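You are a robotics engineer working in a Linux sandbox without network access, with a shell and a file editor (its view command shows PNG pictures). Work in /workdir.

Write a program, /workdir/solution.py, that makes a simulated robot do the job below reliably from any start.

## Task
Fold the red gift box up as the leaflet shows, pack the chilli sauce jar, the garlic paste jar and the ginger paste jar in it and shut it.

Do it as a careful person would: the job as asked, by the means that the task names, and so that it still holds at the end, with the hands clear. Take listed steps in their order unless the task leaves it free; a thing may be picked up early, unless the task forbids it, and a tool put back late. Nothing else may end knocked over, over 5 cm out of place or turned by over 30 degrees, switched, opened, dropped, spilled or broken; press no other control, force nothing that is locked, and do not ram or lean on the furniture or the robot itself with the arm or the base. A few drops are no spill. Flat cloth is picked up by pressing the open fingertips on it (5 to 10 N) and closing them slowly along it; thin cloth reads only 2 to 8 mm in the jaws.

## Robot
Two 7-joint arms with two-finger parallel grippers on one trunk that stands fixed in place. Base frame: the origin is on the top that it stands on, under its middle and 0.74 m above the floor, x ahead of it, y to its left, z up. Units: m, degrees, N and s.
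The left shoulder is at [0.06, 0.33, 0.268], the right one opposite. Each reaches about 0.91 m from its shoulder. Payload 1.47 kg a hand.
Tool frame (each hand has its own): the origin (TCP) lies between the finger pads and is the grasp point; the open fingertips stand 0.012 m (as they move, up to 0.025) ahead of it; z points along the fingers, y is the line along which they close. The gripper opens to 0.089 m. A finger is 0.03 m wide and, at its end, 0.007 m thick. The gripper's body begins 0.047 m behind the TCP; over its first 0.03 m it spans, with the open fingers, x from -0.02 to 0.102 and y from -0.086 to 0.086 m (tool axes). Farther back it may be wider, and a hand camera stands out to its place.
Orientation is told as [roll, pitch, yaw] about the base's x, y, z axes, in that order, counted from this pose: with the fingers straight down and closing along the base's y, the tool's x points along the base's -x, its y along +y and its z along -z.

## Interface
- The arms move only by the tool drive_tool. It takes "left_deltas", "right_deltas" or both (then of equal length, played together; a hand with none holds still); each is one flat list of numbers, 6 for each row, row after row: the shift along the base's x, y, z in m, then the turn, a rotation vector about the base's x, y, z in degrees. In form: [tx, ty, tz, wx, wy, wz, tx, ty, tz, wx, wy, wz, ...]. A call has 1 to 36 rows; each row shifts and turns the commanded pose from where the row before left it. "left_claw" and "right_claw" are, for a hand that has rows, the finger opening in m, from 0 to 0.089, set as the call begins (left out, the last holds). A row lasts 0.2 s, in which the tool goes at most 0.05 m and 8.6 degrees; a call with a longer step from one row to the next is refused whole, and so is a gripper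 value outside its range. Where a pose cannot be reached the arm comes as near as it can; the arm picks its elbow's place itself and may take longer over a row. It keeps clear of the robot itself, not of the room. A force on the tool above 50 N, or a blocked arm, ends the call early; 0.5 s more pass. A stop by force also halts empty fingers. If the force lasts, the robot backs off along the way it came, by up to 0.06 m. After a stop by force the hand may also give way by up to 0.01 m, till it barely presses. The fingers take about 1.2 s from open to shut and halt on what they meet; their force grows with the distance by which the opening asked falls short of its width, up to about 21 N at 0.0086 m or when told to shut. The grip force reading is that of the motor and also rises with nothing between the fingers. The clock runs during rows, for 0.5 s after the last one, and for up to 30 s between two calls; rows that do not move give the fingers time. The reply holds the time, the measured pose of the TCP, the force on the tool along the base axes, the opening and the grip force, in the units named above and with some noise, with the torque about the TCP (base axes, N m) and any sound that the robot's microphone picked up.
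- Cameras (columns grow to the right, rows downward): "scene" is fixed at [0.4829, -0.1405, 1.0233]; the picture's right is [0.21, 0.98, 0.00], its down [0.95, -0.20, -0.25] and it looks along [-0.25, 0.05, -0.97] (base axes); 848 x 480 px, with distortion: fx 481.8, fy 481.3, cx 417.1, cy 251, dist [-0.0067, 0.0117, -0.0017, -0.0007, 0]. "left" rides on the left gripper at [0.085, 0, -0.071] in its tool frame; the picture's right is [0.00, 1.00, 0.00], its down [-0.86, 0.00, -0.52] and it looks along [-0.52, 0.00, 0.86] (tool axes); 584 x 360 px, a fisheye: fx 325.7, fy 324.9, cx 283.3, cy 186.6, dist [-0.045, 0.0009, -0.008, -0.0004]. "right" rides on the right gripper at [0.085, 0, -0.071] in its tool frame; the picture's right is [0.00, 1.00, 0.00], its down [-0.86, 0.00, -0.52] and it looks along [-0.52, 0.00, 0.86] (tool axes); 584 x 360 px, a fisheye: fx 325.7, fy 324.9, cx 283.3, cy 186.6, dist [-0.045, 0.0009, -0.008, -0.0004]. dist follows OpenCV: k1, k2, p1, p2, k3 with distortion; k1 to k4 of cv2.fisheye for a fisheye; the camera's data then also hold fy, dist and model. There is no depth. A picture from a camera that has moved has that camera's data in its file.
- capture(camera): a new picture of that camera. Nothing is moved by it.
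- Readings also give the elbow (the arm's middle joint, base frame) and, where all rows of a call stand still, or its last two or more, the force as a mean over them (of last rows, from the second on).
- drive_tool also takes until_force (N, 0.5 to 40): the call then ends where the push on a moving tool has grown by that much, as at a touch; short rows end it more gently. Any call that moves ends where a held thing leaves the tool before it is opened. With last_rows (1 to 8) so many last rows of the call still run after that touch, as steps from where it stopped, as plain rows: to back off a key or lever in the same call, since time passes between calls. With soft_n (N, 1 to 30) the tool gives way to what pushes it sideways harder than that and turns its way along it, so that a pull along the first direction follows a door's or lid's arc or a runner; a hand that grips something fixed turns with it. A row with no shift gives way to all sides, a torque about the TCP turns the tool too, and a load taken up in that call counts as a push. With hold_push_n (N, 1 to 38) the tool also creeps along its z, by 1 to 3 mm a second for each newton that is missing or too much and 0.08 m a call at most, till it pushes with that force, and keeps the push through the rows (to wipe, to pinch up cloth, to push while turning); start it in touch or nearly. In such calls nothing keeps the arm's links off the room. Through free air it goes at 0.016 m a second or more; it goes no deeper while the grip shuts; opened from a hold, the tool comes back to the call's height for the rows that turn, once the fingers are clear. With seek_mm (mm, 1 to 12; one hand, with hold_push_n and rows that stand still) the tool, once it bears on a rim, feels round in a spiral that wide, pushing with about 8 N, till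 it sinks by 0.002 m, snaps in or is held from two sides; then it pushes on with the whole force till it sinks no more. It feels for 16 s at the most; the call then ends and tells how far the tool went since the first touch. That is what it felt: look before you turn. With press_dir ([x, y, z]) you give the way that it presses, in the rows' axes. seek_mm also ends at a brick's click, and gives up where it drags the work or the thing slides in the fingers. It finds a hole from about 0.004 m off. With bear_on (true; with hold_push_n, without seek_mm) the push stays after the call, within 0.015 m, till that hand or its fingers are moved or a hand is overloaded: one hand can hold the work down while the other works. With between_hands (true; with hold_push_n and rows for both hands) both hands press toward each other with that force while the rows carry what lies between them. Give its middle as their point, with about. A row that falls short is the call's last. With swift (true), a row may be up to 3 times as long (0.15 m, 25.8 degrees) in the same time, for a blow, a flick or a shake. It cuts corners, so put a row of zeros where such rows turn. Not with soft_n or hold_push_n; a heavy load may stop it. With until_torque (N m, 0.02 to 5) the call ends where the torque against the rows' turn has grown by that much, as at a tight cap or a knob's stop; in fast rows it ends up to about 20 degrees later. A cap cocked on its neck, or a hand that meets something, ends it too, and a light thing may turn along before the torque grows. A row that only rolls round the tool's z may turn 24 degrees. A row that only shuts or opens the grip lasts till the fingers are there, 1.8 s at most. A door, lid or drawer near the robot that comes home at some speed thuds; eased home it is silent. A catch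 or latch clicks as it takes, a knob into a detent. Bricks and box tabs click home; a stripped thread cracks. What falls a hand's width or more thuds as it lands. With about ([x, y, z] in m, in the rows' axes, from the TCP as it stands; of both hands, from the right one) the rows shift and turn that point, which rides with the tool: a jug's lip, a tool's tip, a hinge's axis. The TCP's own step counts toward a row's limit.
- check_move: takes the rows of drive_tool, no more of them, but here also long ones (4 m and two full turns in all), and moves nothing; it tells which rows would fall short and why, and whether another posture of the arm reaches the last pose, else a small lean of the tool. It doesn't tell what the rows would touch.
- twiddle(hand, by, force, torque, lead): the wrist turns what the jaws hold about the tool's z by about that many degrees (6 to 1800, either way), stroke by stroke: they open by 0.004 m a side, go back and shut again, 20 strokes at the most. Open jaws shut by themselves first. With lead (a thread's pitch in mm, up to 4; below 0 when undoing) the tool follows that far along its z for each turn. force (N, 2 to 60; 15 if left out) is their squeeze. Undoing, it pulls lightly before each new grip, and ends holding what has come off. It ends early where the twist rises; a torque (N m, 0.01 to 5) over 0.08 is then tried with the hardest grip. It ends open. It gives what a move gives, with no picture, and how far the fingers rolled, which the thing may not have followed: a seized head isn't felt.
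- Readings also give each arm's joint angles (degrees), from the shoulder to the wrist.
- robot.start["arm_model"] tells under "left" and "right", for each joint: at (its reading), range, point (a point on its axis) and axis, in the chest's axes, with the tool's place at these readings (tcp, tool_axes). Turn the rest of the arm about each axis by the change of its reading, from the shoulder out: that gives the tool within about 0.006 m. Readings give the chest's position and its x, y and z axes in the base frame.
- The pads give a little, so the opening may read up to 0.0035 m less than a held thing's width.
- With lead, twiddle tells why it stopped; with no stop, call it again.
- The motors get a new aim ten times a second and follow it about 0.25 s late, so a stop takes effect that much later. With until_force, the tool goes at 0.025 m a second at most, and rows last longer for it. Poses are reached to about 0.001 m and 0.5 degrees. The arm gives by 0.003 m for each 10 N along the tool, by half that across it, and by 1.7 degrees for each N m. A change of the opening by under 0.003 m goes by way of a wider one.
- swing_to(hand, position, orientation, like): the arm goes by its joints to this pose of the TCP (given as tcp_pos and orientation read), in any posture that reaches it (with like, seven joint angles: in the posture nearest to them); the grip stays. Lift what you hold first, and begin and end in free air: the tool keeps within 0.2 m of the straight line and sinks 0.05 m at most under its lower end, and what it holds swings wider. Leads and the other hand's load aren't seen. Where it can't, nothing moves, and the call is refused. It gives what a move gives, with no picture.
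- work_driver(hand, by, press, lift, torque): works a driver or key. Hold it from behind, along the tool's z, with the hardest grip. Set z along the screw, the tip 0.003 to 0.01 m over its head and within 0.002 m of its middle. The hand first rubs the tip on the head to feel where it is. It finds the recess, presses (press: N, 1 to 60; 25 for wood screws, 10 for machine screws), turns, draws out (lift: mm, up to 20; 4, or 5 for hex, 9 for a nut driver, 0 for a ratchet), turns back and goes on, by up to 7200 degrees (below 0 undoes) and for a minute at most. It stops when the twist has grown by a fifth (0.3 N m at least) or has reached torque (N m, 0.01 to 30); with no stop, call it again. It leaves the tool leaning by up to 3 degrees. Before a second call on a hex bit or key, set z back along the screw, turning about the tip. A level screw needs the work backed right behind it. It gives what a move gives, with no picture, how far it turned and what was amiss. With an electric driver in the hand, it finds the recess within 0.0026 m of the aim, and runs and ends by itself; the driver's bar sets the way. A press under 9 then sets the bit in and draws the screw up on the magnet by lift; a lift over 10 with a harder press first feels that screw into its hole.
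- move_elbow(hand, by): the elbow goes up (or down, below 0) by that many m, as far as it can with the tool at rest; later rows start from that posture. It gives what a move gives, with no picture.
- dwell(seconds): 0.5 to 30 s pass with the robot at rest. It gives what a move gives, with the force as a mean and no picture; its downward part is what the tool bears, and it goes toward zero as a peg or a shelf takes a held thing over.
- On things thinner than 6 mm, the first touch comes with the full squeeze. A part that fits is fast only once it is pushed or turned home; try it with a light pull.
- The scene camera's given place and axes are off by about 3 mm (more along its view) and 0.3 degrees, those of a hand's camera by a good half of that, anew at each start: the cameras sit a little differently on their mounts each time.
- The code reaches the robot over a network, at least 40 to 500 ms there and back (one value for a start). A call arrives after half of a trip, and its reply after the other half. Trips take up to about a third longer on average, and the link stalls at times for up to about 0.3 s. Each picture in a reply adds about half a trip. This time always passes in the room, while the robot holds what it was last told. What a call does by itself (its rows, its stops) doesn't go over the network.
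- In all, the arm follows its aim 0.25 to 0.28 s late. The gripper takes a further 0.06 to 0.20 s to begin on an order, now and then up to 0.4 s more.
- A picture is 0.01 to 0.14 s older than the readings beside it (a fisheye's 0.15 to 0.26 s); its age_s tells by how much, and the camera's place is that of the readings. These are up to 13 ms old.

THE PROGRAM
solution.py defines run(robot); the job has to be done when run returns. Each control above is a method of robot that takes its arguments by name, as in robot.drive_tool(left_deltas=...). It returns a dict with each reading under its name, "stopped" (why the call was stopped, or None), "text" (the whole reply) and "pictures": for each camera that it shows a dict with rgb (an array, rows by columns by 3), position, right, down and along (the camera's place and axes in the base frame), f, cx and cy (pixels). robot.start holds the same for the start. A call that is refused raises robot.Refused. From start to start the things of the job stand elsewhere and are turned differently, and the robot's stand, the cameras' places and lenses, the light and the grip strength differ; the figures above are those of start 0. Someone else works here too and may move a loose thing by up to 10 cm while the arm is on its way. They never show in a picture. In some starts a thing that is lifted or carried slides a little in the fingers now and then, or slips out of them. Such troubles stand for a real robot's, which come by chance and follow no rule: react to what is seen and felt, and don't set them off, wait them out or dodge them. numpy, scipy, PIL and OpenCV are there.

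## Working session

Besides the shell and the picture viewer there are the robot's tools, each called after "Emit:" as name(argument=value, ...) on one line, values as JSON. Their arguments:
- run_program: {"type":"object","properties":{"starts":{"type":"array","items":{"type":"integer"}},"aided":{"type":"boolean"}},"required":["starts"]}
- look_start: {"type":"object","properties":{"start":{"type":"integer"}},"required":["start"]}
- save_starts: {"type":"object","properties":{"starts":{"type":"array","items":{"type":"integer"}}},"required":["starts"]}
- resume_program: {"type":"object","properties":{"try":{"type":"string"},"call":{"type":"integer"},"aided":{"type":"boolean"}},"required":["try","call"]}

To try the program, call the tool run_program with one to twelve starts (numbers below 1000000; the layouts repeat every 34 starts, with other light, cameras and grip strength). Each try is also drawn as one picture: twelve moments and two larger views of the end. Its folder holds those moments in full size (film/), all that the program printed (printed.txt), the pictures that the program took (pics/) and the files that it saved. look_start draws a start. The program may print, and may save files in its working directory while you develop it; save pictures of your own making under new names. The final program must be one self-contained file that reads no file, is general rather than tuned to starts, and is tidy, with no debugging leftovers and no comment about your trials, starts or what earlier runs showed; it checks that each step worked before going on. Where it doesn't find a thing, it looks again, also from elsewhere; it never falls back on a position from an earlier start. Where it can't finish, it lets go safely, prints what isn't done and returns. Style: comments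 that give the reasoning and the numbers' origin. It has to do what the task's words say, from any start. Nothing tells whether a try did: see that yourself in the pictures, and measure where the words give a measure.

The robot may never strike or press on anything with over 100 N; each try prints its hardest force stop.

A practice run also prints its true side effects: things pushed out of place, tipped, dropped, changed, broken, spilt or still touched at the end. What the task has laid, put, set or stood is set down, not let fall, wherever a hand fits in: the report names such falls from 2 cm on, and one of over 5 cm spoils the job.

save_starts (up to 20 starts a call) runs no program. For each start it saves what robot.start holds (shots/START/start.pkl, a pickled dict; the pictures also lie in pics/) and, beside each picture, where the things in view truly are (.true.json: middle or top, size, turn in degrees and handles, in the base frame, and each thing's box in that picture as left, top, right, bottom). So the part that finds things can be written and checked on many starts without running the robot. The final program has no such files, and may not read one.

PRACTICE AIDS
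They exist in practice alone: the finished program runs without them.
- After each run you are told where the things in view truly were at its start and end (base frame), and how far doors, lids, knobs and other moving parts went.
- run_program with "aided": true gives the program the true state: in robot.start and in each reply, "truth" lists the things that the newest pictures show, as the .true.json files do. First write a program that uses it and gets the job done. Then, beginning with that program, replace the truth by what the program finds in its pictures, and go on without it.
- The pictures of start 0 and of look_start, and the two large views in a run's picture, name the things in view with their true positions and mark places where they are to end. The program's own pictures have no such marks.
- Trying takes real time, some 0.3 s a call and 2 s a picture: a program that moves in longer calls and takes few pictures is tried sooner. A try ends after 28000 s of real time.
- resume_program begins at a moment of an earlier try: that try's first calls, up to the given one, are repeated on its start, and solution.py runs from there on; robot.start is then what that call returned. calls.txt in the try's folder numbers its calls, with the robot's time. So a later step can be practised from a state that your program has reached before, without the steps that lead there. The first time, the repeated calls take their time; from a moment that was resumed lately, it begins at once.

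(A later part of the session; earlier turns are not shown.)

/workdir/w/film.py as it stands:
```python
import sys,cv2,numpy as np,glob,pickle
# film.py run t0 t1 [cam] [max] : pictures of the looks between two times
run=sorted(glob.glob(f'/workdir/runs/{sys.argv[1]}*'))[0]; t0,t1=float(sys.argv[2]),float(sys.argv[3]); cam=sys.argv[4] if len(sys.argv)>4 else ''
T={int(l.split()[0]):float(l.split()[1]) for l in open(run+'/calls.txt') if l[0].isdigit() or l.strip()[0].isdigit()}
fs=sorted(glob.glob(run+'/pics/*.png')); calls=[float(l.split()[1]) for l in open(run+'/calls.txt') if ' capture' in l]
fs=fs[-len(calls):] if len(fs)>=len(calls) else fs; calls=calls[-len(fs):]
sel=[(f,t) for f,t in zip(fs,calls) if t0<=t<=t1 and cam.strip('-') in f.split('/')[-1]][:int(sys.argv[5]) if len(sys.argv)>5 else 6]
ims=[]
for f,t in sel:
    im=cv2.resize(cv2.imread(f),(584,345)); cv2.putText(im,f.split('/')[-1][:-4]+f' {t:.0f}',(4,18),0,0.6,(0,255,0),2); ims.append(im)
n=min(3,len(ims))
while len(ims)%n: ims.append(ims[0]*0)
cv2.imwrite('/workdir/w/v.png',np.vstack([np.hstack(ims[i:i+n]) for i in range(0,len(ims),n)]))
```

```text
truly, parts that move: red gift box right front ear turns from 90 (shut) to 0 (open) degrees: -0 at the start, -18.4 to 172 on the way, 89.5 at the end; red gift box right wall top turns from 90 (shut) to 0 (open) degrees: 0 at the start, -0.5 to 86.7 on the way, 86.7 at the end; red gift box right inner wall turns from 90 (shut) to 0 (open) degrees: 0 at the start, 0 to 113 on the way, 93.7 at the end; red gift box left front ear turns from 90 (shut) to 0 (open) degrees: -0 at the start, -18.4 to 171.1 on the way, 89.5 at the end; red gift box right outer wall turns from 90 (shut) to 0 (open) degrees: -0 at the start, -0.1 to 90.4 on the way, 89.6 at the end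; red gift box front wall turns from 90 (shut) to 0 (open) degrees: 0 at the start, -4.8 to 143.3 on the way, 87.8 at the end; red gift box left wall top turns from 90 (shut) to 0 (open) degrees: 0 at the start, -0.7 to 90.4 on the way, 86.5 at the end; red gift box left outer wall turns from 90 (shut) to 0 (open) degrees: -0 at the start, -0 to 90.4 on the way, 89.6 at the end
The box is folded, packed with the three jars and shut.

start 156: the program ran to its end; ended at 1031 s after 506 calls; force stops 0; side effects: none; picture: runs/082_start156/film.png
truly, at the start (base frame, m): red gift box middle [0.163, -0.021, 0.002], turned 115.0 degrees; chilli sauce jar middle [0.228, 0.235, 0.02], turned -167.0 degrees; red gift box inside top [0.16, -0.023, 0.003], turned 115.0 degrees; garlic paste jar middle [0.036, 0.223, 0.02], turned 124.0 degrees; ginger paste jar middle [0.226, -0.364, 0.02], turned 40.0 degrees; red gift box left front ear middle [0.294, -0.092, 0.002], turned to -0.0 degrees (shut 90.0, open 0.0); red gift box left inner wall middle [0.249, -0.204, 0.002], turned to 0.0 degrees (shut 90.0, open 0.0); red gift box left wall top middle [0.234, -0.172, 0.002], turned to 0.0 degrees (shut 90.0, open 0.0); red gift box left outer wall middle [0.219, -0.14, 0.002], turned to -0.0 degrees (shut 90.0, open 0.0); red gift box front wall middle [0.244, 0.017, 0.002], turned to 0.0 degrees (shut 90.0, open 0.0); red gift box right front ear middle [0.192, 0.125, 0.002], turned to -0.0 degrees (shut 90.0, open 0.0); red gift box left back ear middle [0.135, -0.167, 0.002], turned to 0.0 degrees (shut 90.0, open 0.0); red gift box back wall middle [0.083, -0.059, 0.002], turned to -0.0 degrees (shut 90.0, open 0.0); red gift box right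 outer wall middle [0.108, 0.097, 0.002], turned to -0.0 degrees (shut 90.0, open 0.0)
truly, at the end (base frame, m): red gift box right wall top middle [0.249, 0.097, 0.067], turned to 81.2 degrees (shut 90.0, open 0.0); red gift box left wall top middle [0.245, -0.094, 0.067], turned to 82.4 degrees (shut 90.0, open 0.0); red gift box right front ear middle [0.284, 0.096, 0.035], turned to 89.5 degrees (shut 90.0, open 0.0); red gift box left front ear middle [0.28, -0.094, 0.035], turned to 89.5 degrees (shut 90.0, open 0.0); red gift box right lid wing middle [0.248, 0.089, 0.04], turned to 88.4 degrees (shut 90.0, open 0.0); red gift box left lid wing middle [0.244, -0.086, 0.04], turned to 88.6 degrees (shut 90.0, open 0.0); red gift box right outer wall middle [0.249, 0.1, 0.034], turned to 89.7 degrees (shut 90.0, open 0.0); red gift box right inner wall middle [0.249, 0.093, 0.036], turned to 98.7 degrees (shut 90.0, open 0.0); red gift box left outer wall middle [0.245, -0.097, 0.034], turned to 89.6 degrees (shut 90.0, open 0.0); red gift box left inner wall middle [0.245, -0.09, 0.035], turned to 97.4 degrees (shut 90.0, open 0.0); red gift box front wall middle [0.307, 0.0, 0.034], turned to 83.5 degrees (shut 90.0, open 0.0); red gift box lid middle [0.247, 0.001, 0.064], turned to 91.2 degrees (shut 90.0, open 0.0); red gift box tuck flap middle [0.301, 0.0, 0.033], turned to 88.3 degrees (shut 90.0, open 0.0); red gift box back wall middle [0.191, 0.002, 0.034], turned to 91.2 degrees (shut 90.0, open 0.0)
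truly, parts that move: red gift box left front ear turns from 90 (shut) to 0 (open) degrees: -0 at the start, -18.9 to 171.2 on the way, 89.5 at the end; red gift box left inner wall turns from 90 (shut) to 0 (open) degrees: 0 at the start, 0 to 109.5 on the way, 97.4 at the end; red gift box left wall top turns from 90 (shut) to 0 (open) degrees: 0 at the start, 0 to 91.7 on the way, 82.4 at the end; red gift box left outer wall turns from 90 (shut) to 0 (open) degrees: -0 at the start, -0 to 90.4 on the way, 89.6 at the end; red gift box front wall turns from 90 (shut) to 0 (open) degrees: 0 at the start, -5 to 143.5 on the way, 83.5 at the end; red gift box right front ear turns from 90 (shut) to 0 (open) degrees: -0 at the start, -18.9 to 171.5 on the way, 89.5 at the end; red gift box left back ear turns from 90 (shut) to 0 (open) degrees: 0 at the start, -29.1 to 167.2 on the way, 89.5 at the end; red gift box back wall turns from 90 (shut) to 0 (open) degrees: -0 at the start, -2.9 to 149.6 on the way, 91.2 at the end
The box is folded, packed with the three jars and shut.
```

```bash
cd /workdir; cat src/e_folding.py | sed -n 1,300p
```

```text
# ------------------------------------------------------------------------------------------------
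# Folding
# ------------------------------------------------------------------------------------------------
# The box is worked on at x = 245 to 280, where both arms are at ease and its middle stays over a
# table that ends 300 ahead of the robot. Its lid points at the robot: yaw 90.

LIFTING_PLACE = (268, 0), 90
BACK_WALL_X = 345  # far enough out that the flat lid is clear of the robot's post
OVERFOLD_X = 282
PACKING_PLACE = (255, 0), 90
FRONT_UP = 48  # from this angle on, open jaws get round the front wall from above
EAR_IN = 70  # from this angle on, the rising side wall pushes an ear the rest of its way


def ear_place(side):
    """The worker's side is turned forward, so that its hand can lean out behind the back ear."""
    return (265, 30 * side), 90 + 25 * side


def side_place(side):
    return (248, 20 * side), 90 + 12 * side


class Folding(Bench):
    """The leaflet's steps. Each begins and ends with both hands clear of the box."""

    def pin(self, hand, u, v, axes, force, z=3.0, held=False):
        """Hold the flat card down with shut fingers."""
        z += finger_depth(axes, UP)
        self.arms.go(hand, self.box.put((u, v, z + 9), axes), jaws=0, hold=2)
        if not held:
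            self.check_box_is_still_there()
        self.arms.go(hand, self.box.put((u, v, z - 2), axes), step=3, hold=2)
        self.arms.press(hand, self.box.way(force))

    def unpin(self, hand, height):
        """Ease the push off first, so that the card is not flicked away."""
        pose = Pose(self.arms.pose(hand).place, self.arms.aim[hand].axes)
        self.arms.go(hand, pose.shifted(4 * UP), pose.drawn_back(height))

    def pin_floor(self, hand):
        # Leaning forward keeps the wrist off the raised lid.
        box, axes = self.box, self.box.lean(5, -15)
        self.arms.go(hand, box.put((62, -30, 130), axes), box.put((62, 0, 90), axes), jaws=0)
        self.pin(hand, 62, 20, axes, (0, 0, 22), z=7)

    def take_hold(self, hand, above, grip, what, thickness, jaws=44):
        """Come down over an upright wall with open jaws and shut them on it."""
        self.arms.go(hand, *above, jaws=jaws, hold=2)
        self.check_box_is_still_there()
        if not self.arms.go(hand, grip, step=15, touch=10):
            raise Trouble(f"a finger landed on the {what}")
        self.arms.pinch(hand, thickness - 2, thickness + 4, what)

    def slide_box(self, hand, centre, yaw):
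        """The hand that holds the box slides it over the table."""
        box, pose = self.box, self.arms.aim[hand]
        shift, turn = vec(*centre, 0) - box.centre, wrap(yaw - box.yaw)
        count = int(max(2, abs(turn) / 4))
        self.arms.go(hand, *[pose.turned(UP * turn * t, box.centre).shifted(shift * t)
                             for t in between(0, 1, count)], step=12, hold=1)
        box.centre, box.yaw = vec(*centre, 0), yaw

    # --- front and back wall ---------------------------------------------------------------------

    def raise_front_wall(self):
        """No finger gets under the flat card, so the wall is first lifted by friction on its cut edge."""
        box, arms = self.box, self.arms
        worker, helper = box.face(1)
        pinning = box.lean(8, 5, camera=180)
        arms.move({worker: [box.put((-90, -160, 120), box.lean(0, 0))],
                   helper: [box.put((12, 28, 70), pinning)]}, jaws={worker: 0, helper: 0})
        # The pin leans against the push to come, and stands in line with it.
        self.pin(helper, 12, 28, pinning, (0, 6, 30))
        if box.folds["front"] < 13:
            self.lift_front_edge(worker, max(box.folds["front"], 0))

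        def finger(v, z, lean):
            return box.put((-35, v, z), box.lean(0, -lean), FAR_EDGE)

        # On from below to 105 degrees, from where the wall springs back to 56 and can be gripped.
        arms.go(worker, finger(-140, 50, 8), finger(-135, 6, 8), step=15)
        arms.go(worker, finger(-121, 6, 8), finger(-112, 19, 10), finger(-98, 33, 12), finger(-75, 45, 12),
                finger(-41, 48, 22), step=7, hold=2)
        arms.go(worker, finger(-115, 60, 12), step=15)
        self.unpin(helper, 90)
        box.folds["front"] = 56

    def lift_front_edge(self, hand, start):
        # The crease needs up to 4.5 N at the edge; at a friction of 0.5, a push of 13 N carries that.
        box, arms, push = self.box, self.arms, 13.0

        def outward(angle):
            return vec(0, -cos(angle), sin(angle))

        def finger(angle, squeeze, z):
            # At u = 17 the finger is beside the wall's thumb notch.
            place = vec(17, -WALL_HINGE, z - WALL * sin(start)) + (WALL - squeeze) * outward(angle)
            return box.put(place, box.lean(0, 0), FAR_EDGE)

        def height():
            return box.place_of(arms.pose(hand), FAR_EDGE)[2]

        squeeze = -9.0
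        arms.go(hand, finger(start, squeeze, 25))
        arms.go(hand, finger(start, squeeze, 2), step=10, hold=2)
        z, felt = np.clip(2 - height(), -2, 2), 0.0
        for _ in range(16):
            squeeze += min(4 if squeeze < -3 else 2.5, max(0.8, (push - felt) / 3))
            arms.go(hand, finger(start, squeeze, z), hold=2)
            force = box.axes.T @ arms.force(hand)
            felt = -force[1] - 0.5 * max(force[2], 0)  # less what may be friction on the table
            if felt > push - 1.5 and height() < 1.3:
                break
            # The fingertip rises as it is loaded, and would ride over the 3 mm edge.
            if height() > 0.6:
                z -= 0.7 * height()
            elif force[2] > 2.5:
                z += 0.2 * force[2]
        for angle in start + vec(11, 22, 33, 42):
            arms.go(hand, *[finger(angle - 11 + a, squeeze, z) for a in between(0, 11, 3)], hold=2)
            felt = arms.force(hand) @ box.way(outward(angle))
            if felt < 3:
                if angle < 40:
                    raise Trouble("the finger slipped off the front wall's edge")
                break
            squeeze += 0.3 * (push - felt)
        arms.go(hand, finger(angle, -22, z), step=10)

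    def front_wall_grip(self, wall, floor=0.0, above=0.0):
        """Fingertips 25 up the front wall, which stands at `wall` while the floor is lifted."""
        wall += max(0, floor - 40) / 4
        hinge = vec(-45, WALL_HINGE * (1 - 2 * cos(floor)), HALF_CARD + 2 * WALL_HINGE * sin(floor))
        return self.box.put(hinge + (25 + above) * vec(0, -cos(wall), sin(wall)),
                            self.box.lean(0, wall - 90, camera=0))

    def raise_back_wall(self):
        """The back wall's crease is broken the other way round: it is pinned and the floor lifted."""
        box, arms = self.box, self.arms
        if box.folds["front"] < FRONT_UP:
            self.raise_front_wall()
            self.watch(["front"])
        # The right hand is the worker: behind the lid an elbow swings far out, and the left has no room.
        worker, helper = box.face(1)
        wall = 68  # between the sprung wall's angle and upright
        arms.go(helper, Stance(360, 275, 240, -60, 0).pose, jaws=0)
        self.take_hold(worker, [self.front_wall_grip(wall, above=90), self.front_wall_grip(wall, above=55)],
                       self.front_wall_grip(wall), "front wall", 3)
        self.slide_box(worker, (BACK_WALL_X, 40), 90)
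        pinning = box.lean(0, 17, camera=180)
        arms.go(helper, box.put((20, 106, 60), pinning))
        self.pin(helper, 20, 106, pinning, (0, 0, 18), held=True)
        arms.go(worker, *[self.front_wall_grip(wall, floor) for floor in between(0, 88, 15)], step=12, hold=2)
        arms.go(worker, *[self.front_wall_grip(wall, floor) for floor in between(88, 46, 7)], step=12, hold=2)
        self.unpin(helper, 40)
        arms.go(helper, Pose(vec(300, 250, 220), box.lean(0, 0)))
        box.folds["back"] = 46
        arms.go(worker, *[self.front_wall_grip(wall, floor) for floor in between(46, 0, 6)], step=12)
        self.slide_box(worker, (OVERFOLD_X, 40), 90)
        # The leaning lid nearly tips the blank over backwards, so it is pinned before it is let go.
        self.pin_side_flap(helper, held=True)
        arms.go(worker, jaws=40, hold=3)
        arms.go(worker, self.front_wall_grip(wall, above=70))
        self.push_back_wall_over(worker)
        self.unpin(helper, 110)

    def pin_side_flap(self, hand, held=False):
        axes = self.box.lean(5, -5)
        self.arms.go(hand, self.box.put((208, 30, 60), axes), jaws=0)
        self.pin(hand, 208, 30, axes, (0, 0, 25), held=held)

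    def overfold_back_wall(self):
        worker, helper = self.box.face(1)
        self.pin_side_flap(helper)
        self.push_back_wall_over(worker)
        self.unpin(helper, 110)

    def push_back_wall_over(self, hand):
        """Push on the lid's wing while the wall is steep, then slide down onto the wall itself."""
        box, arms, axes = self.box, self.arms, self.box.lean(-4, 0)

        def behind_wing(angle, by=(0, 0, 0)):
            """The wing's own crease is half as strong as the wall's, so the finger works near it as soon
            as the arm has room to lean the hand out past the tuck flap."""
            stages = [55, 85, 115, 140]
            u, lean = np.interp(angle, stages, [-132, -107, -101, -110]), np.interp(angle, stages, [4, 25, 24, 4])
            # While the wing leans back, the finger's side bears on its upper edge.
            place = (on_wall(1, angle, u, 141) if angle > 90 else
                     on_wall(1, angle, u, 156) - UP * np.interp(angle, [35, 50, 90], [22, 18, 15]))
            return box.put(place + by, box.lean(-lean, 0), NEAR_EDGE)

        def on_back(angle, gap):
            return box.put(on_wall(1, angle, -40, 54, gap), box.lean(0, 5, camera=0))

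        arms.go(hand, box.put((-150, -40, 200), axes), box.put((-215, 60, 200), axes),
                box.put((-190, 170, 190), axes), jaws=0)
        arms.go(hand, behind_wing(35, by=(0, 12, 67)), behind_wing(35, by=(0, 12, 0)), step=15)
        arms.go(hand, *map(behind_wing, np.linspace(35, 140, 22)), step=15, hold=2)
        way_in = [box.put(on_wall(1, 139, -80, 125, 6), box.lean(0, 0, camera=-45)),
                  box.put(on_wall(1, 138, -50, 90, 4), box.lean(0, 5, camera=0))]
        arms.go(hand, *way_in, on_back(137, 3), step=10, hold=2)
        self.crush(hand, lambda angle: on_back(angle, 2), TIP, 30)
        # The finger goes back with the wall, which would otherwise flick the blank about.
        arms.go(hand, on_back(150, 3), *reversed(way_in), behind_wing(138, by=(0, 2, 2)), step=10)
        arms.go(hand, *map(behind_wing, np.linspace(130, 70, 7)),
                box.put(on_wall(1, 70, -185, 141), axes, NEAR_EDGE), box.put((-190, -100, 170), axes), step=15)
        box.folds.update({"back": 80, "back ear-": -10, "back ear+": -10})

    def crush(self, hand, pose_at, part, height):
        """Past 134 degrees a wall's ears bear on the side flaps. Push on to 150, told by the
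        fingertip's height: the wall then stays at about 80, and the ears are not bent far back."""
        angle = 146
        for _ in range(8):
            self.arms.go(hand, pose_at(angle), step=3, hold=2)
            too_high = self.box.place_of(self.arms.pose(hand), part)[2] - height
            if too_high < 0.8 or length(self.arms.force(hand)) > 32:
                return
            angle += np.clip(2 * too_high, 2, 9)

    def overfold_front_wall(self):
        box, arms = self.box, self.arms
        worker, helper = box.face(1)
        axes = box.lean(-8, -15)

        def on_front(angle):
            return box.put(on_wall(-1, angle, -62, 54), axes, FAR_EDGE)

        self.pin_floor(helper)
        arms.go(worker, box.put((-62, -140, 120), axes), box.put((-62, -140, 12), axes), jaws=0)
        arms.go(worker, box.put((-62, -108, 20), axes, FAR_EDGE), box.put((-62, -78, 42), axes, FAR_EDGE),
                *map(on_front, (100, 115, 130)), step=12, hold=2)
        self.crush(worker, on_front, FAR_EDGE, 29)
        arms.go(worker, *map(on_front, (150, 130, 110, 90, 70)), box.put((-62, -120, 100), axes), step=12)
        self.unpin(helper, 110)
        box.folds.update({"front": 80, "front ear-": -10, "front ear+": -10})

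    # --- ears ------------------------------------------------------------------------------------

    def move_by_front_wall(self, centre, yaw):
        box, arms = self.box, self.arms
        hand, _ = box.face(1)
        via = box.put((-120, -90, 130), box.lean(0, -5, camera=-45))
        self.take_hold(hand, [via, self.front_wall_grip(86, above=70)], self.front_wall_grip(86), "front wall", 3)
        self.slide_box(hand, centre, yaw)
        arms.go(hand, jaws=40, hold=3)
        arms.go(hand, self.front_wall_grip(86, above=80), box.put((-130, -90, 140), box.lean(0, -5)))

    def fold_ears(self, side):
        """Sweep the ears of one side flat against their walls, so that they stay at 90."""
        box = self.box
        if not box.is_at(*ear_place(side)):
            self.move_by_front_wall(*ear_place(side))
            self.watch()
        worker, helper = box.face(side)
        self.pin_floor(helper)
        # The back ear goes first, as the finger's way to it leads past the front ear's place.
        for end, name in ((1, box.near("back ear")), (-1, box.near("front ear"))):
            if box.folds[name] < EAR_IN:
                self.sweep_ear(worker, end)
                box.folds[name] = 92
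        if worker == "right":
            self.set_back_wall_upright(worker)
        self.unpin(helper, 110)

    def ear_pose(self, end, angle):
        """A fingertip on the ear's outer face, leaning so that the hand clears walls and lid."""
        box = self.box
        if end > 0:
            axes = box.lean(-np.interp(angle, [45, 120, 165], [42, 22, 12]),
                            -np.interp(angle, [30, 90, 130, 165], [0, 14, 18, 22]))
        else:
            axes = box.lean(-np.interp(angle, [0, 70, 110, 165], [10, 22, 22, 12]),
                            -np.interp(angle, [0, 60, 120], [12, 6, 0]))
        along, normal = vec(-cos(angle), -end * sin(angle), 0), vec(-sin(angle), end * cos(angle), 0)
        reach = np.interp(angle, [20, 70, 120, 160], [43, 37, 35, 49])
        return box.put(vec(-EAR_HINGE, end * WALL_HINGE, 14) + reach * along
                       + (HALF_CARD + finger_depth(axes, box.way(normal))) * normal, axes)

    def sweep_ear(self, hand, end):
        box, arms = self.box, self.arms
        start = self.ear_pose(end, 0).shifted(box.way((0, 33 * end, 0)))
        if end > 0:
            arms.go(hand, box.put((-200, -10, 100), start.axes), box.put((-200, 100, 70), start.axes), jaws=0)
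            arms.go(hand, start.shifted(box.way((-30, 0, 20))), start, step=15)
        else:
            arms.go(hand, start.shifted(75 * UP), jaws=0)
            arms.go(hand, start, step=15)
        arms.go(hand, *[self.ear_pose(end, angle) for angle in np.linspace(0, 173, 14)], step=12, hold=2)
        arms.go(hand, *[self.ear_pose(end, angle) for angle in between(173, 80, 6)], step=12)
        arms.go(hand, arms.aim[hand].shifted(box.way((-45, 0, 70))))

    def set_back_wall_upright(self, hand):
        """Under 84 degrees the back ear's top corner stands proud and jams the ridge over it."""
        box, arms, axes = self.box, self.arms, self.box.lean(-4, 0)

        def behind_wing(angle, u):
            return box.put(on_wall(1, angle, u, 141), axes, NEAR_EDGE)

        arms.go(hand, box.put((-190, 0, 170), axes), behind_wing(65, -190), behind_wing(65, -125), jaws=0)
        arms.go(hand, behind_wing(80, -125), behind_wing(98, -125), step=10, hold=2)
```

```bash
cd /workdir; cat src/e_folding.py | sed -n 300,470p; ls runs/082_start131/film; awk '{print $1,$2,$4}' runs/082_start131/calls.txt | sed -n '395,660p' | awk '{printf "%s:%s:%s ", $1,int($2),substr($3,1,2)}' | fold -w 200 | head -20
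```

```text
        arms.go(hand, behind_wing(80, -125), behind_wing(98, -125), step=10, hold=2)
        arms.go(hand, behind_wing(76, -125), step=10)
        arms.go(hand, behind_wing(72, -190), box.put((-230, 0, 150), axes))
        box.folds["back"] = 84

    # --- side walls ------------------------------------------------------------------------------

    def hold_side_wall(self, hand, v, z):
        """Pinch the finished side wall at +u, three layers of card; leaning forward, off the lid."""
        def grip(above):
            return self.box.put((95, v - above / 2, z + above), self.box.lean(0, -35))

        self.take_hold(hand, [grip(120), grip(92 - z)], grip(0), "side wall", 9, jaws=32)

    def let_go_of_wall(self, hand):
        self.arms.go(hand, jaws=min(89, self.arms.width(hand) + 24), hold=4)
        self.arms.go(hand, self.arms.aim[hand].drawn_back(85))

    def fold_side(self, side):
        """Raise the side flap, roll it in over the ears and push its tabs into the floor's slots."""
        box, arms = self.box, self.arms
        worker, helper = box.face(side)
        other_side_done = -side in self.latched
        if other_side_done:
            self.hold_side_wall(helper, v=2, z=28)
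        else:
            def grip(above):
                return box.put((68, -57.5 - 0.03 * above, 48 + above), box.lean(0, -2, camera=0), TCP)

            self.take_hold(helper, [box.put((100, -90, 130), box.lean(0, -5, camera=-70)), grip(55)],
                           grip(0), "front wall", 3)
        self.slide_box(helper, *side_place(side))
        self.look()
        if box.folds[box.near("inner")] > 30:
            self.take_up_curled_flap(worker)
        else:
            self.raise_side_flap(worker, helper, 100 if other_side_done else SIDE_END)
            self.push_inner_wall_over(worker)
        both_tabs = arms.clicks + 2
        try:
            self.roll_in(worker, lambda: arms.clicks >= both_tabs)
        finally:
            if arms.clicks >= both_tabs:
                self.latched.add(side)
            folds = (90, 81, 99) if side in self.latched else (47, 47, 58)  # else it springs back
            box.folds.update(zip(map(box.near, ("outer", "ridge", "inner")), folds))
        self.let_go_of_wall(worker)
        arms.go(worker, box.put((-190, -70, 170), box.lean(0, -5)))
        if other_side_done:
            self.slide_box(helper, *PACKING_PLACE)
        self.let_go_of_wall(helper)

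    def raise_side_flap(self, worker, helper, pivot):
        """The helper tips the box about u = pivot till the flap's end is 36 up; a finger goes under it."""
        box, arms = self.box, self.arms
        inner_face = vec(0, 6.5 * self.inner_finger(), TIP[2])

        def finger(place, lean):
            return box.put(place, box.lean(-lean, -5), inner_face)

        def under_flap(angle, reach, lean):
            return finger((-SIDE_HINGE - reach * cos(angle) - HALF_CARD * sin(angle), -3,
                           HALF_CARD + reach * sin(angle) - HALF_CARD * cos(angle)), lean)

        level = arms.aim[helper]
        tipping = np.cross(box.way((-1, 0, 0)), UP) * np.degrees(36 / (pivot + SIDE_END))
        arms.move({worker: [finger((-262, -3, 120), 28), finger((-255, -3, 40), 28)],
                   helper: [level, level.turned(tipping, box.point((pivot, 0, 0)))]}, jaws={worker: 0})
        arms.go(worker, finger((-248, -3, 10), 28), finger((-226, -3, 10), 28), step=12)
        arms.move({worker: [under_flap(13, 126, 28)], helper: [level.shifted(-UP)]}, step=8)
        arms.go(worker, *[under_flap(*where) for where in (
            (25, 124, 28), (40, 122, 28), (55, 120, 26), (67, 117, 22), (79, 114, 16), (91, 112, 10))],
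            step=12, hold=2)

    def inner_finger(self):
        """The sign of the tool's y axis at the worker's finger that is nearer the box."""
        return np.sign(self.box.lean(0, 0)[:, 1] @ self.box.way((1, 0, 0)))

    def push_inner_wall_over(self, hand):
        """With the jaws open by 50, the outside of the inner finger pushes the upright flap's top inward."""
        def pushing(angle, reach, out, forward):
            place = (-SIDE_HINGE + reach * sin(angle) - HALF_CARD * cos(angle), 10,
                     WALL + HALF_CARD + reach * cos(angle) + HALF_CARD * sin(angle))
            return self.box.put(place, self.box.lean(-out, -forward), vec(14.5, 31.5 * self.inner_finger(), 22.8))

        self.arms.go(hand, pushing(15, 44, 15, 8), jaws=50, hold=4)
        self.arms.go(hand, *[pushing(*where) for where in (
            (30, 44, 15, 12), (45, 44, 12, 16), (60, 44, 8, 20), (75, 46, 4, 25))], step=8)

    def take_up_curled_flap(self, hand):
        """A flap whose tabs did not take stands half open, its inner wall pointing in. The outer finger
        pushes it upright; the hand leans out, so that the inner finger stays above the inner wall."""
        def pushing(u, z, width):
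            pad = vec(14.5, -width / 2 * self.inner_finger(), np.interp(width, [50, 89], [22.8, 12]))
            return self.box.put((u, 10, z), self.box.lean(-17, -25), pad)

        self.arms.go(hand, pushing(-180, 150, 89), pushing(-160, 60, 89), jaws=89)
        self.arms.go(hand, *[pushing(u, z, 89) for u, z in ((-150, 42), (-122, 46), (-103, 53))], step=8, hold=2)
        self.arms.go(hand, pushing(-103, 50, 60), jaws=60, step=2, hold=4)

    def roll_in(self, hand, clicked):
        """Fold the inner wall down, till both tabs have clicked home."""
        box, arms = self.box, self.arms
        edge = vec(14.5, 0, 24)

        def astride(u, z):
            # Leaning 25 forward, the palm will meet the ridge over the middle of the wall.
            return box.put((u, 10, z), box.lean(0, -25), edge)

        def eased(u):
            """It is the inner finger that has to bear, with about 2 N; the two arms give 0.5 mm to a newton."""
            return np.clip(u + 0.3 * (arms.force(hand) @ box.way((1, 0, 0)) - 2), -101, -91)

        # The inner finger follows the inner wall's arc. The outer one leaves a gap till it is past the
        # top of the outer wall, and then holds that upright.
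        arc = ((0, 42, 7), (30, 43, 7), (48, 46, 2), (63, 51, 0))
        for angle, reach, gap in arc[box.folds[box.near("inner")] > 30:]:
            width = gap + 8.2 + reach * cos(angle) + HALF_CARD * sin(angle)
            z = 68.5 - reach * sin(angle) + HALF_CARD * cos(angle)
            arms.go(hand, astride(-100.7 - gap + width / 2, z), jaws=width, step=5, hold=2)
        # The hand rises as the jaws shut: that lets the tabs ride over the floor to their slots.
        for u, z, width in ((-90, 27, 17), (-94, 33, 8), (-95, 36, 0)):
            arms.go(hand, astride(u, z), jaws=width, step=1, hold=2)
            if arms.width(hand) < 13:
                break
        # The palm presses the ridge flat. A light squeeze keeps the tabs over their slots, but its
        # friction takes up to 15 N of the push; once they are in the mouths, loose jaws do better.
        u = eased(-95)
        arms.go(hand, astride(u, 12), jaws=11.5, step=4, hold=2)
        for width, push in ((7.7, 33), (11.5, 20), (7, 37), (11.5, 24), (8.3, 37), (11.5, 28)):
            arms.go(hand, jaws=width, hold=4)
            for z in (7, 3, 0.5, -2, -4, -6, -8):
                if not clicked() and arms.force(hand)[2] < push:
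                    u = eased(u)
                    arms.go(hand, astride(u, z), step=3, hold=2)
            arms.go(hand, astride(u, box.place_of(arms.pose(hand), edge)[2] + 1.5), step=2, hold=2)
            if clicked():
                return

    # --- lid -------------------------------------------------------------------------------------

    def crease_tuck_flap(self):
        """Grip the flap and turn it to 112. It stays at 60, with spring enough to hold the lid shut."""
        box, arms = self.box, self.arms
        worker, helper = box.face(1)

        def grip(lid, flap, above=0):
            along = vec(0, -sin(flap), cos(flap))
            return box.put(on_lid(lid, -40, LID, back_wall=85) + along * (16 + above),
                           tool_axes(box.way(along), box.way((-1, 0, 0))))

        self.hold_side_wall(helper, v=25, z=54)  # behind and above the jars
        self.slide_box(helper, *PACKING_PLACE)
        arms.go(worker, box.put((-170, -20, 270), box.lean(0, -5, camera=-135)), grip(-5, -5, 65), jaws=64)
        if not arms.go(worker, grip(-5, -5), step=15, touch=6):
            raise Trouble("a finger landed on the tuck flap")
        arms.pinch(worker, 1, 7, "tuck flap")
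        arms.go(worker, *[grip(*angles) for angles in between((-5, -5), (-20, 95), 8)], step=12, hold=2)
        arms.go(worker, *[grip(*angles) for angles in between((-20, 95), (5, 65), 3)], step=12)
        box.folds["flap"] = 60
        arms.go(worker, jaws=35, hold=3)
        arms.go(worker, grip(5, 65, 70), box.put((-150, -40, 220), box.lean(0, -15, camera=-130)))
        self.let_go_of_wall(helper)

    def wing_grips(self, wing, lid, jaws_at=None, above=0.0, lean=30.0, back_wall=84.0):
        """Both hands' poses on their wings; they come down along the lid, leaning clear of the flap."""
        box, poses = self.box, {}
        up_the_lid, off_the_lid = vec(0, -sin(lid), cos(lid)), vec(0, -cos(lid), -sin(lid))
        for hand, end in zip(box.face(1), (-1, 1)):
            along, across = (vec(end * cos(angle), 0, 0) + off_the_lid * sin(angle)
                             for angle in (wing, jaws_at or wing))
00_0s.png
01_68s.png
02_134s.png
03_226s.png
04_380s.png
05_459s.png
06_543s.png
07_675s.png
08_802s.png
09_912s.png
10_974s.png
11_1030s.png
395:620:dr 396:622:dr 397:623:dr 398:624:dr 399:625:dr 400:627:dr 401:629:dr 402:630:dr 403:632:dr 404:633:dr 405:634:dr 406:635:dr 407:637:dr 408:638:dr 409:641:dr 410:642:dr 411:643:dr 412:645:dr 41
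3:646:dr 414:648:dr 415:649:dr 416:650:dr 417:651:dr 418:652:dr 419:655:dr 420:657:dr 421:658:dr 422:660:dr 423:662:dr 424:664:dr 425:667:dr 426:669:sw 427:669:ca 428:669:ca 429:669:ca 430:674:dr 431:
674:ca 432:674:ca 433:675:ca 434:678:dr 435:681:dr 436:682:dr 437:682:ca 438:682:ca 439:683:ca 440:686:dr 441:689:dr 442:692:dr 443:694:dr 444:695:dr 445:697:dr 446:700:dr 447:703:dr 448:705:dr 449:70
7:dr 450:708:dr 451:710:dr 452:711:dr 453:712:dr 454:713:dr 455:715:dr 456:716:dr 457:718:dr 458:720:dr 459:721:dr 460:723:dr 461:724:dr 462:725:dr 463:727:dr 464:729:dr 465:730:dr 466:732:dr 467:733:
dr 468:734:dr 469:735:dr 470:737:dr 471:738:dr 472:740:dr 473:743:dr 474:744:dr 475:746:dr 476:747:dr 477:748:dr 478:749:dr 479:752:dr 480:753:dr 481:754:dr 482:756:dr 483:757:dr 484:758:dr 485:760:dr
 486:761:dr 487:762:dr 488:764:dr 489:766:dr 490:767:dr 491:769:dr 492:770:dr 493:771:dr 494:773:dr 495:774:dr 496:776:dr 497:778:dr 498:779:dr 499:781:dr 500:783:dr 501:784:dr 502:788:dr 503:788:ca 5
04:788:ca 505:789:ca 506:793:dr 507:794:ca 508:794:ca 509:794:ca 510:797:dr 511:800:dr 512:802:dr 513:802:ca 514:802:ca 515:802:ca 516:805:dr 517:808:dr 518:811:dr 519:813:dr 520:815:dr 521:816:dr 522
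:819:dr 523:822:dr 524:824:dr 525:826:dr 526:828:dr 527:829:dr 528:830:dr 529:832:dr 530:833:dr 531:834:dr 532:835:dr 533:838:dr 534:839:dr 535:841:dr 536:842:dr 537:843:dr 538:845:dr 539:846:dr 540:8
48:dr 541:850:dr 542:851:dr 543:852:dr 544:854:dr 545:855:dr 546:856:dr 547:857:dr 548:859:dr 549:861:dr 550:864:dr 551:865:dr 552:867:dr 553:868:dr 554:869:dr 555:871:dr 556:873:dr 557:874:dr 558:876
:dr 559:877:dr 560:878:dr 561:879:dr 562:881:dr 563:882:dr 564:883:dr 565:886:dr 566:887:dr 567:889:dr 568:890:dr 569:891:dr 570:893:dr 571:894:dr 572:895:dr 573:897:dr 574:899:dr 575:901:dr 576:902:d
r 577:904:dr 578:905:dr 579:909:dr 580:911:dr 581:911:ca 582:911:ca 583:911:ca 584:916:dr 585:916:ca 586:916:ca 587:916:ca 588:920:dr 589:923:dr 590:924:dr 591:924:ca 592:924:ca 593:924:ca 594:928:dr 
595:931:dr 596:934:dr 597:936:dr 598:937:dr 599:939:dr 600:942:dr 601:945:dr 602:947:dr 603:949:dr 604:950:dr 605:952:dr 606:953:dr 607:954:dr 608:955:dr 609:957:dr 610:959:dr 611:961:dr 612:962:dr 61
3:963:dr 614:964:dr 615:966:dr 616:968:dr 617:969:dr 618:971:dr 619:972:dr 620:973:dr 621:975:dr 622:976:dr 623:977:dr 624:978:dr 625:981:dr 626:982:dr 627:984:dr 628:985:dr 629:986:dr 630:988:dr 631:
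989:dr 632:991:dr 633:993:dr 634:994:dr 635:995:dr 636:997:dr 637:998:dr 638:999:dr 639:1000:dr 640:1002:dr 641:1004:dr 642:1006:dr 643:1007:dr 644:1008:dr 645:1010:dr 646:1011:dr 647:1012:dr 648:1013
:dr 649:1016:dr 650:1018:dr 651:1019:dr 652:1021:dr 653:1023:dr 654:1024:dr 655:1028:dr 656:1029:dr 657:1029:ca 658:1029:ca 659:1030:ca 
```

```bash
cd /workdir; awk '{print $1,$2,$4}' runs/082_start131/calls.txt | sed -n '335,400p' | awk '{printf "%s:%s:%s ", $1,int($2),substr($3,1,2)}'; echo; python3 w/film.py 082_start131 540 680 - 12; sed -n 470,600p src/e_folding.py
```

```text
335:519:dr 336:521:dr 337:524:dr 338:527:dr 339:528:dr 340:531:dr 341:532:dr 342:535:dr 343:536:dr 344:536:ca 345:536:ca 346:537:ca 347:542:dr 348:542:ca 349:542:ca 350:542:ca 351:546:dr 352:549:dr 353:552:dr 354:552:ca 355:552:ca 356:552:ca 357:555:dr 358:557:dr 359:558:dr 360:563:dr 361:565:dr 362:567:dr 363:568:dr 364:570:dr 365:572:dr 366:574:dr 367:577:dr 368:580:dr 369:582:dr 370:583:dr 371:585:dr 372:586:dr 373:588:dr 374:589:dr 375:590:dr 376:591:dr 377:593:dr 378:595:dr 379:597:dr 380:598:dr 381:599:dr 382:601:dr 383:602:dr 384:604:dr 385:606:dr 386:607:dr 387:608:dr 388:609:dr 389:611:dr 390:612:dr 391:613:dr 392:615:dr 393:617:dr 394:619:dr 395:620:dr 396:622:dr 397:623:dr 398:624:dr 399:625:dr 400:627:dr 
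                             for angle in (wing, jaws_at or wing))
            top = up_the_lid * cos(lean) + across * sin(lean)
            place = on_lid(lid, end * WING_HINGE, 68, back_wall=back_wall) + 36 * along + above * top
            poses[hand] = box.put(place, tool_axes(box.way(top), box.way(across)))
        return poses

    def shut_lid(self):
        """Goes on from where the lid is: from a tilt of 35 on, the wings are inside."""
        folds = self.box.folds
        tilt = folds["back"] + folds["lid"] - 88
        if tilt < 35:
            self.lead_wings_in(tilt, (folds["wing-"] + folds["wing+"]) / 2)
            tilt = 45
        if tilt < 60:
            self.lead_flap_in(tilt)
        elif folds["flap"] < 75:
            raise Unfinished("the tuck flap is outside the box")
        self.press_lid_down()
        self.press_ridges_down()

    def lead_wings_in(self, tilt, wing):
        """Sprung wings would land on the side walls, so both are held square while the lid tilts."""
        box, arms = self.box, self.arms
        worker, helper = box.face(1)
        via = {worker: box.put((-150, -40, 200), box.lean(0, -20, camera=-110)),
               helper: box.put((150, -40, 200), box.lean(0, -20, camera=-70))}
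        # The jaws come already turned by 42, which spares the wrists; shutting, they turn the wings.
        tilt, turned = max(tilt, -3), max(wing, 42)
        arms.move_both([via, self.wing_grips(wing, tilt, turned, above=50)], jaws=dict.fromkeys(SIGN, 60), hold=2)
        self.check_box_is_still_there()
        arms.move_both([self.wing_grips(wing, tilt, turned)], step=15)
        arms.move_both([self.wing_grips(turned - 4, tilt, turned)], jaws=dict.fromkeys(SIGN, 0), step=3, hold=3)
        if not all(1 < arms.width(hand) < 7 for hand in SIGN):
            raise Trouble("a wing is not in the jaws")
        arms.move_both([self.wing_grips(wing, lid, lean=lean, back_wall=wall) for wing, lid, lean, wall
                        in np.linspace((turned, min(tilt, 5), 30, 84), (92, 5, 35, 87), 5)], step=12)
        arms.move_both([self.wing_grips(92, lid, lean=lean, back_wall=87)
                        for lid, lean in between((5, 35), (46, 30), 9)], step=8, hold=2)
        box.folds.update({"back": 88, "lid": 44, "wing-": 88, "wing+": 88})
        # A finger keeps the lid from springing up before the second hand lets go.
        arms.go(helper, jaws=16, hold=3)
        arms.go(helper, arms.aim[helper].drawn_back(70), box.put((150, -70, 190), box.lean(10, -30)), step=20)
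        self.put_finger_on_lid(45)
        arms.go(worker, jaws=16, hold=3)
        arms.go(worker, arms.aim[worker].drawn_back(70), step=15)

    def put_finger_on_lid(self, tilt):
        _, hand = self.box.face(1)
        on_lid = self.finger_on_lid(tilt)
        if length(self.arms.aim[hand].place - on_lid.place) > 25:
            self.arms.go(hand, self.box.put((100, 10, 200), on_lid.axes), self.finger_on_lid(tilt, 25), jaws=0)
        self.arms.go(hand, on_lid, step=8)

    def finger_on_lid(self, tilt, gap=0.0):
        box = self.box
        axes = box.lean(np.interp(tilt, [65, 85], [25, 8]), np.interp(tilt, [45, 90], [10, -5]))
        depth = finger_depth(axes, box.way((0, cos(tilt), sin(tilt))))
        return box.put(on_lid(tilt, 52, 88, -HALF_CARD - gap - depth), axes)

    def fork(self, tilt, flap, above=0.0):
        """Pose and opening of jaws that stand astride the fold of lid and flap, 41 down either."""
        half = (180 - flap) / 2
        top = vec(0, -sin(tilt - half), cos(tilt - half))
        place = on_lid(tilt, -38, LID) + top * (HALF_CARD / sin(half) - 41 * cos(half) + above)
        axes = tool_axes(self.box.way(top), self.box.way((-1, 0, 0)))
        return self.box.put(place, axes, vec(0, 0, 22)), 2 * 41 * sin(half)

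    def lead_flap_in(self, tilt):
        """The flap has to be bent past 102 to get inside the front wall; a fork does that without
        pushing the box away."""
        box, arms = self.box, self.arms
        worker, helper = box.face(1)
        self.put_finger_on_lid(tilt)
        arms.go(worker, box.put((-130, -80, 200), box.lean(0, -25, camera=-120)), self.fork(tilt, 60, 55)[0], jaws=76)
        for least, flap in ((0, 60), (46, 78), (47, 92), (49, 103), (51, 113), (52, 121)):
            pose, width = self.fork(max(tilt, least), flap)
            arms.go(worker, pose, jaws=width, step=8, hold=2)
        for tilt in between(max(tilt, 52), 65, 4):
            arms.move_both([{worker: self.fork(tilt, flap)[0], helper: self.finger_on_lid(tilt)}], step=5, hold=2)
            if sum(arms.force(hand)[2] for hand in SIGN) > 16:
                raise Trouble("the tuck flap has landed on the front wall")
        arms.go(worker, jaws=62, hold=3)
        arms.go(worker, self.fork(65, flap, 60)[0], box.put((-170, -30, 220), box.lean(0, -10, camera=-140)))
        box.folds.update({"back": 90, "lid": 64, "flap": 102})

    def press_lid_down(self):
        """Friction of wings and flap keeps the lid where it is put; 3 N move it, more means a jam."""
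        box, arms = self.box, self.arms
        _, hand = box.face(1)
        self.put_finger_on_lid(min(box.folds["back"] + box.folds["lid"] - 89, 85))
        for tilt in (72, 80, 86, 90, 93):
            arms.go(hand, self.finger_on_lid(tilt), step=5, hold=2)
            if arms.force(hand)[2] > 12:
                if tilt < 86:
                    raise Trouble("the lid is jammed")
                break
        arms.go(hand, arms.aim[hand].drawn_back(20), step=4)
        arms.go(hand, arms.aim[hand].drawn_back(60))
        box.folds.update({"lid": 90, "flap": 89})

    def press_ridges_down(self):
        """Each pinch of a side wall has eased its tabs up a little; a fingertip seats them again."""
        box, arms = self.box, self.arms
        self.watch(["lid"])

        def on_ridges(z):
            return {hand: box.put((96 * end, 0, z), box.lean(0, 0)) for hand, end in zip(box.face(1), (-1, 1))}

        arms.move_both([on_ridges(130), on_ridges(76)], jaws=dict.fromkeys(SIGN, 0), hold=2)
        for z in range(68, 56, -2):
            arms.move_both([on_ridges(z)], step=3, hold=2)
            if max(arms.force(hand)[2] for hand in SIGN) > 20:
                break
        arms.move_both([on_ridges(76), on_ridges(130)], step=10)
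```

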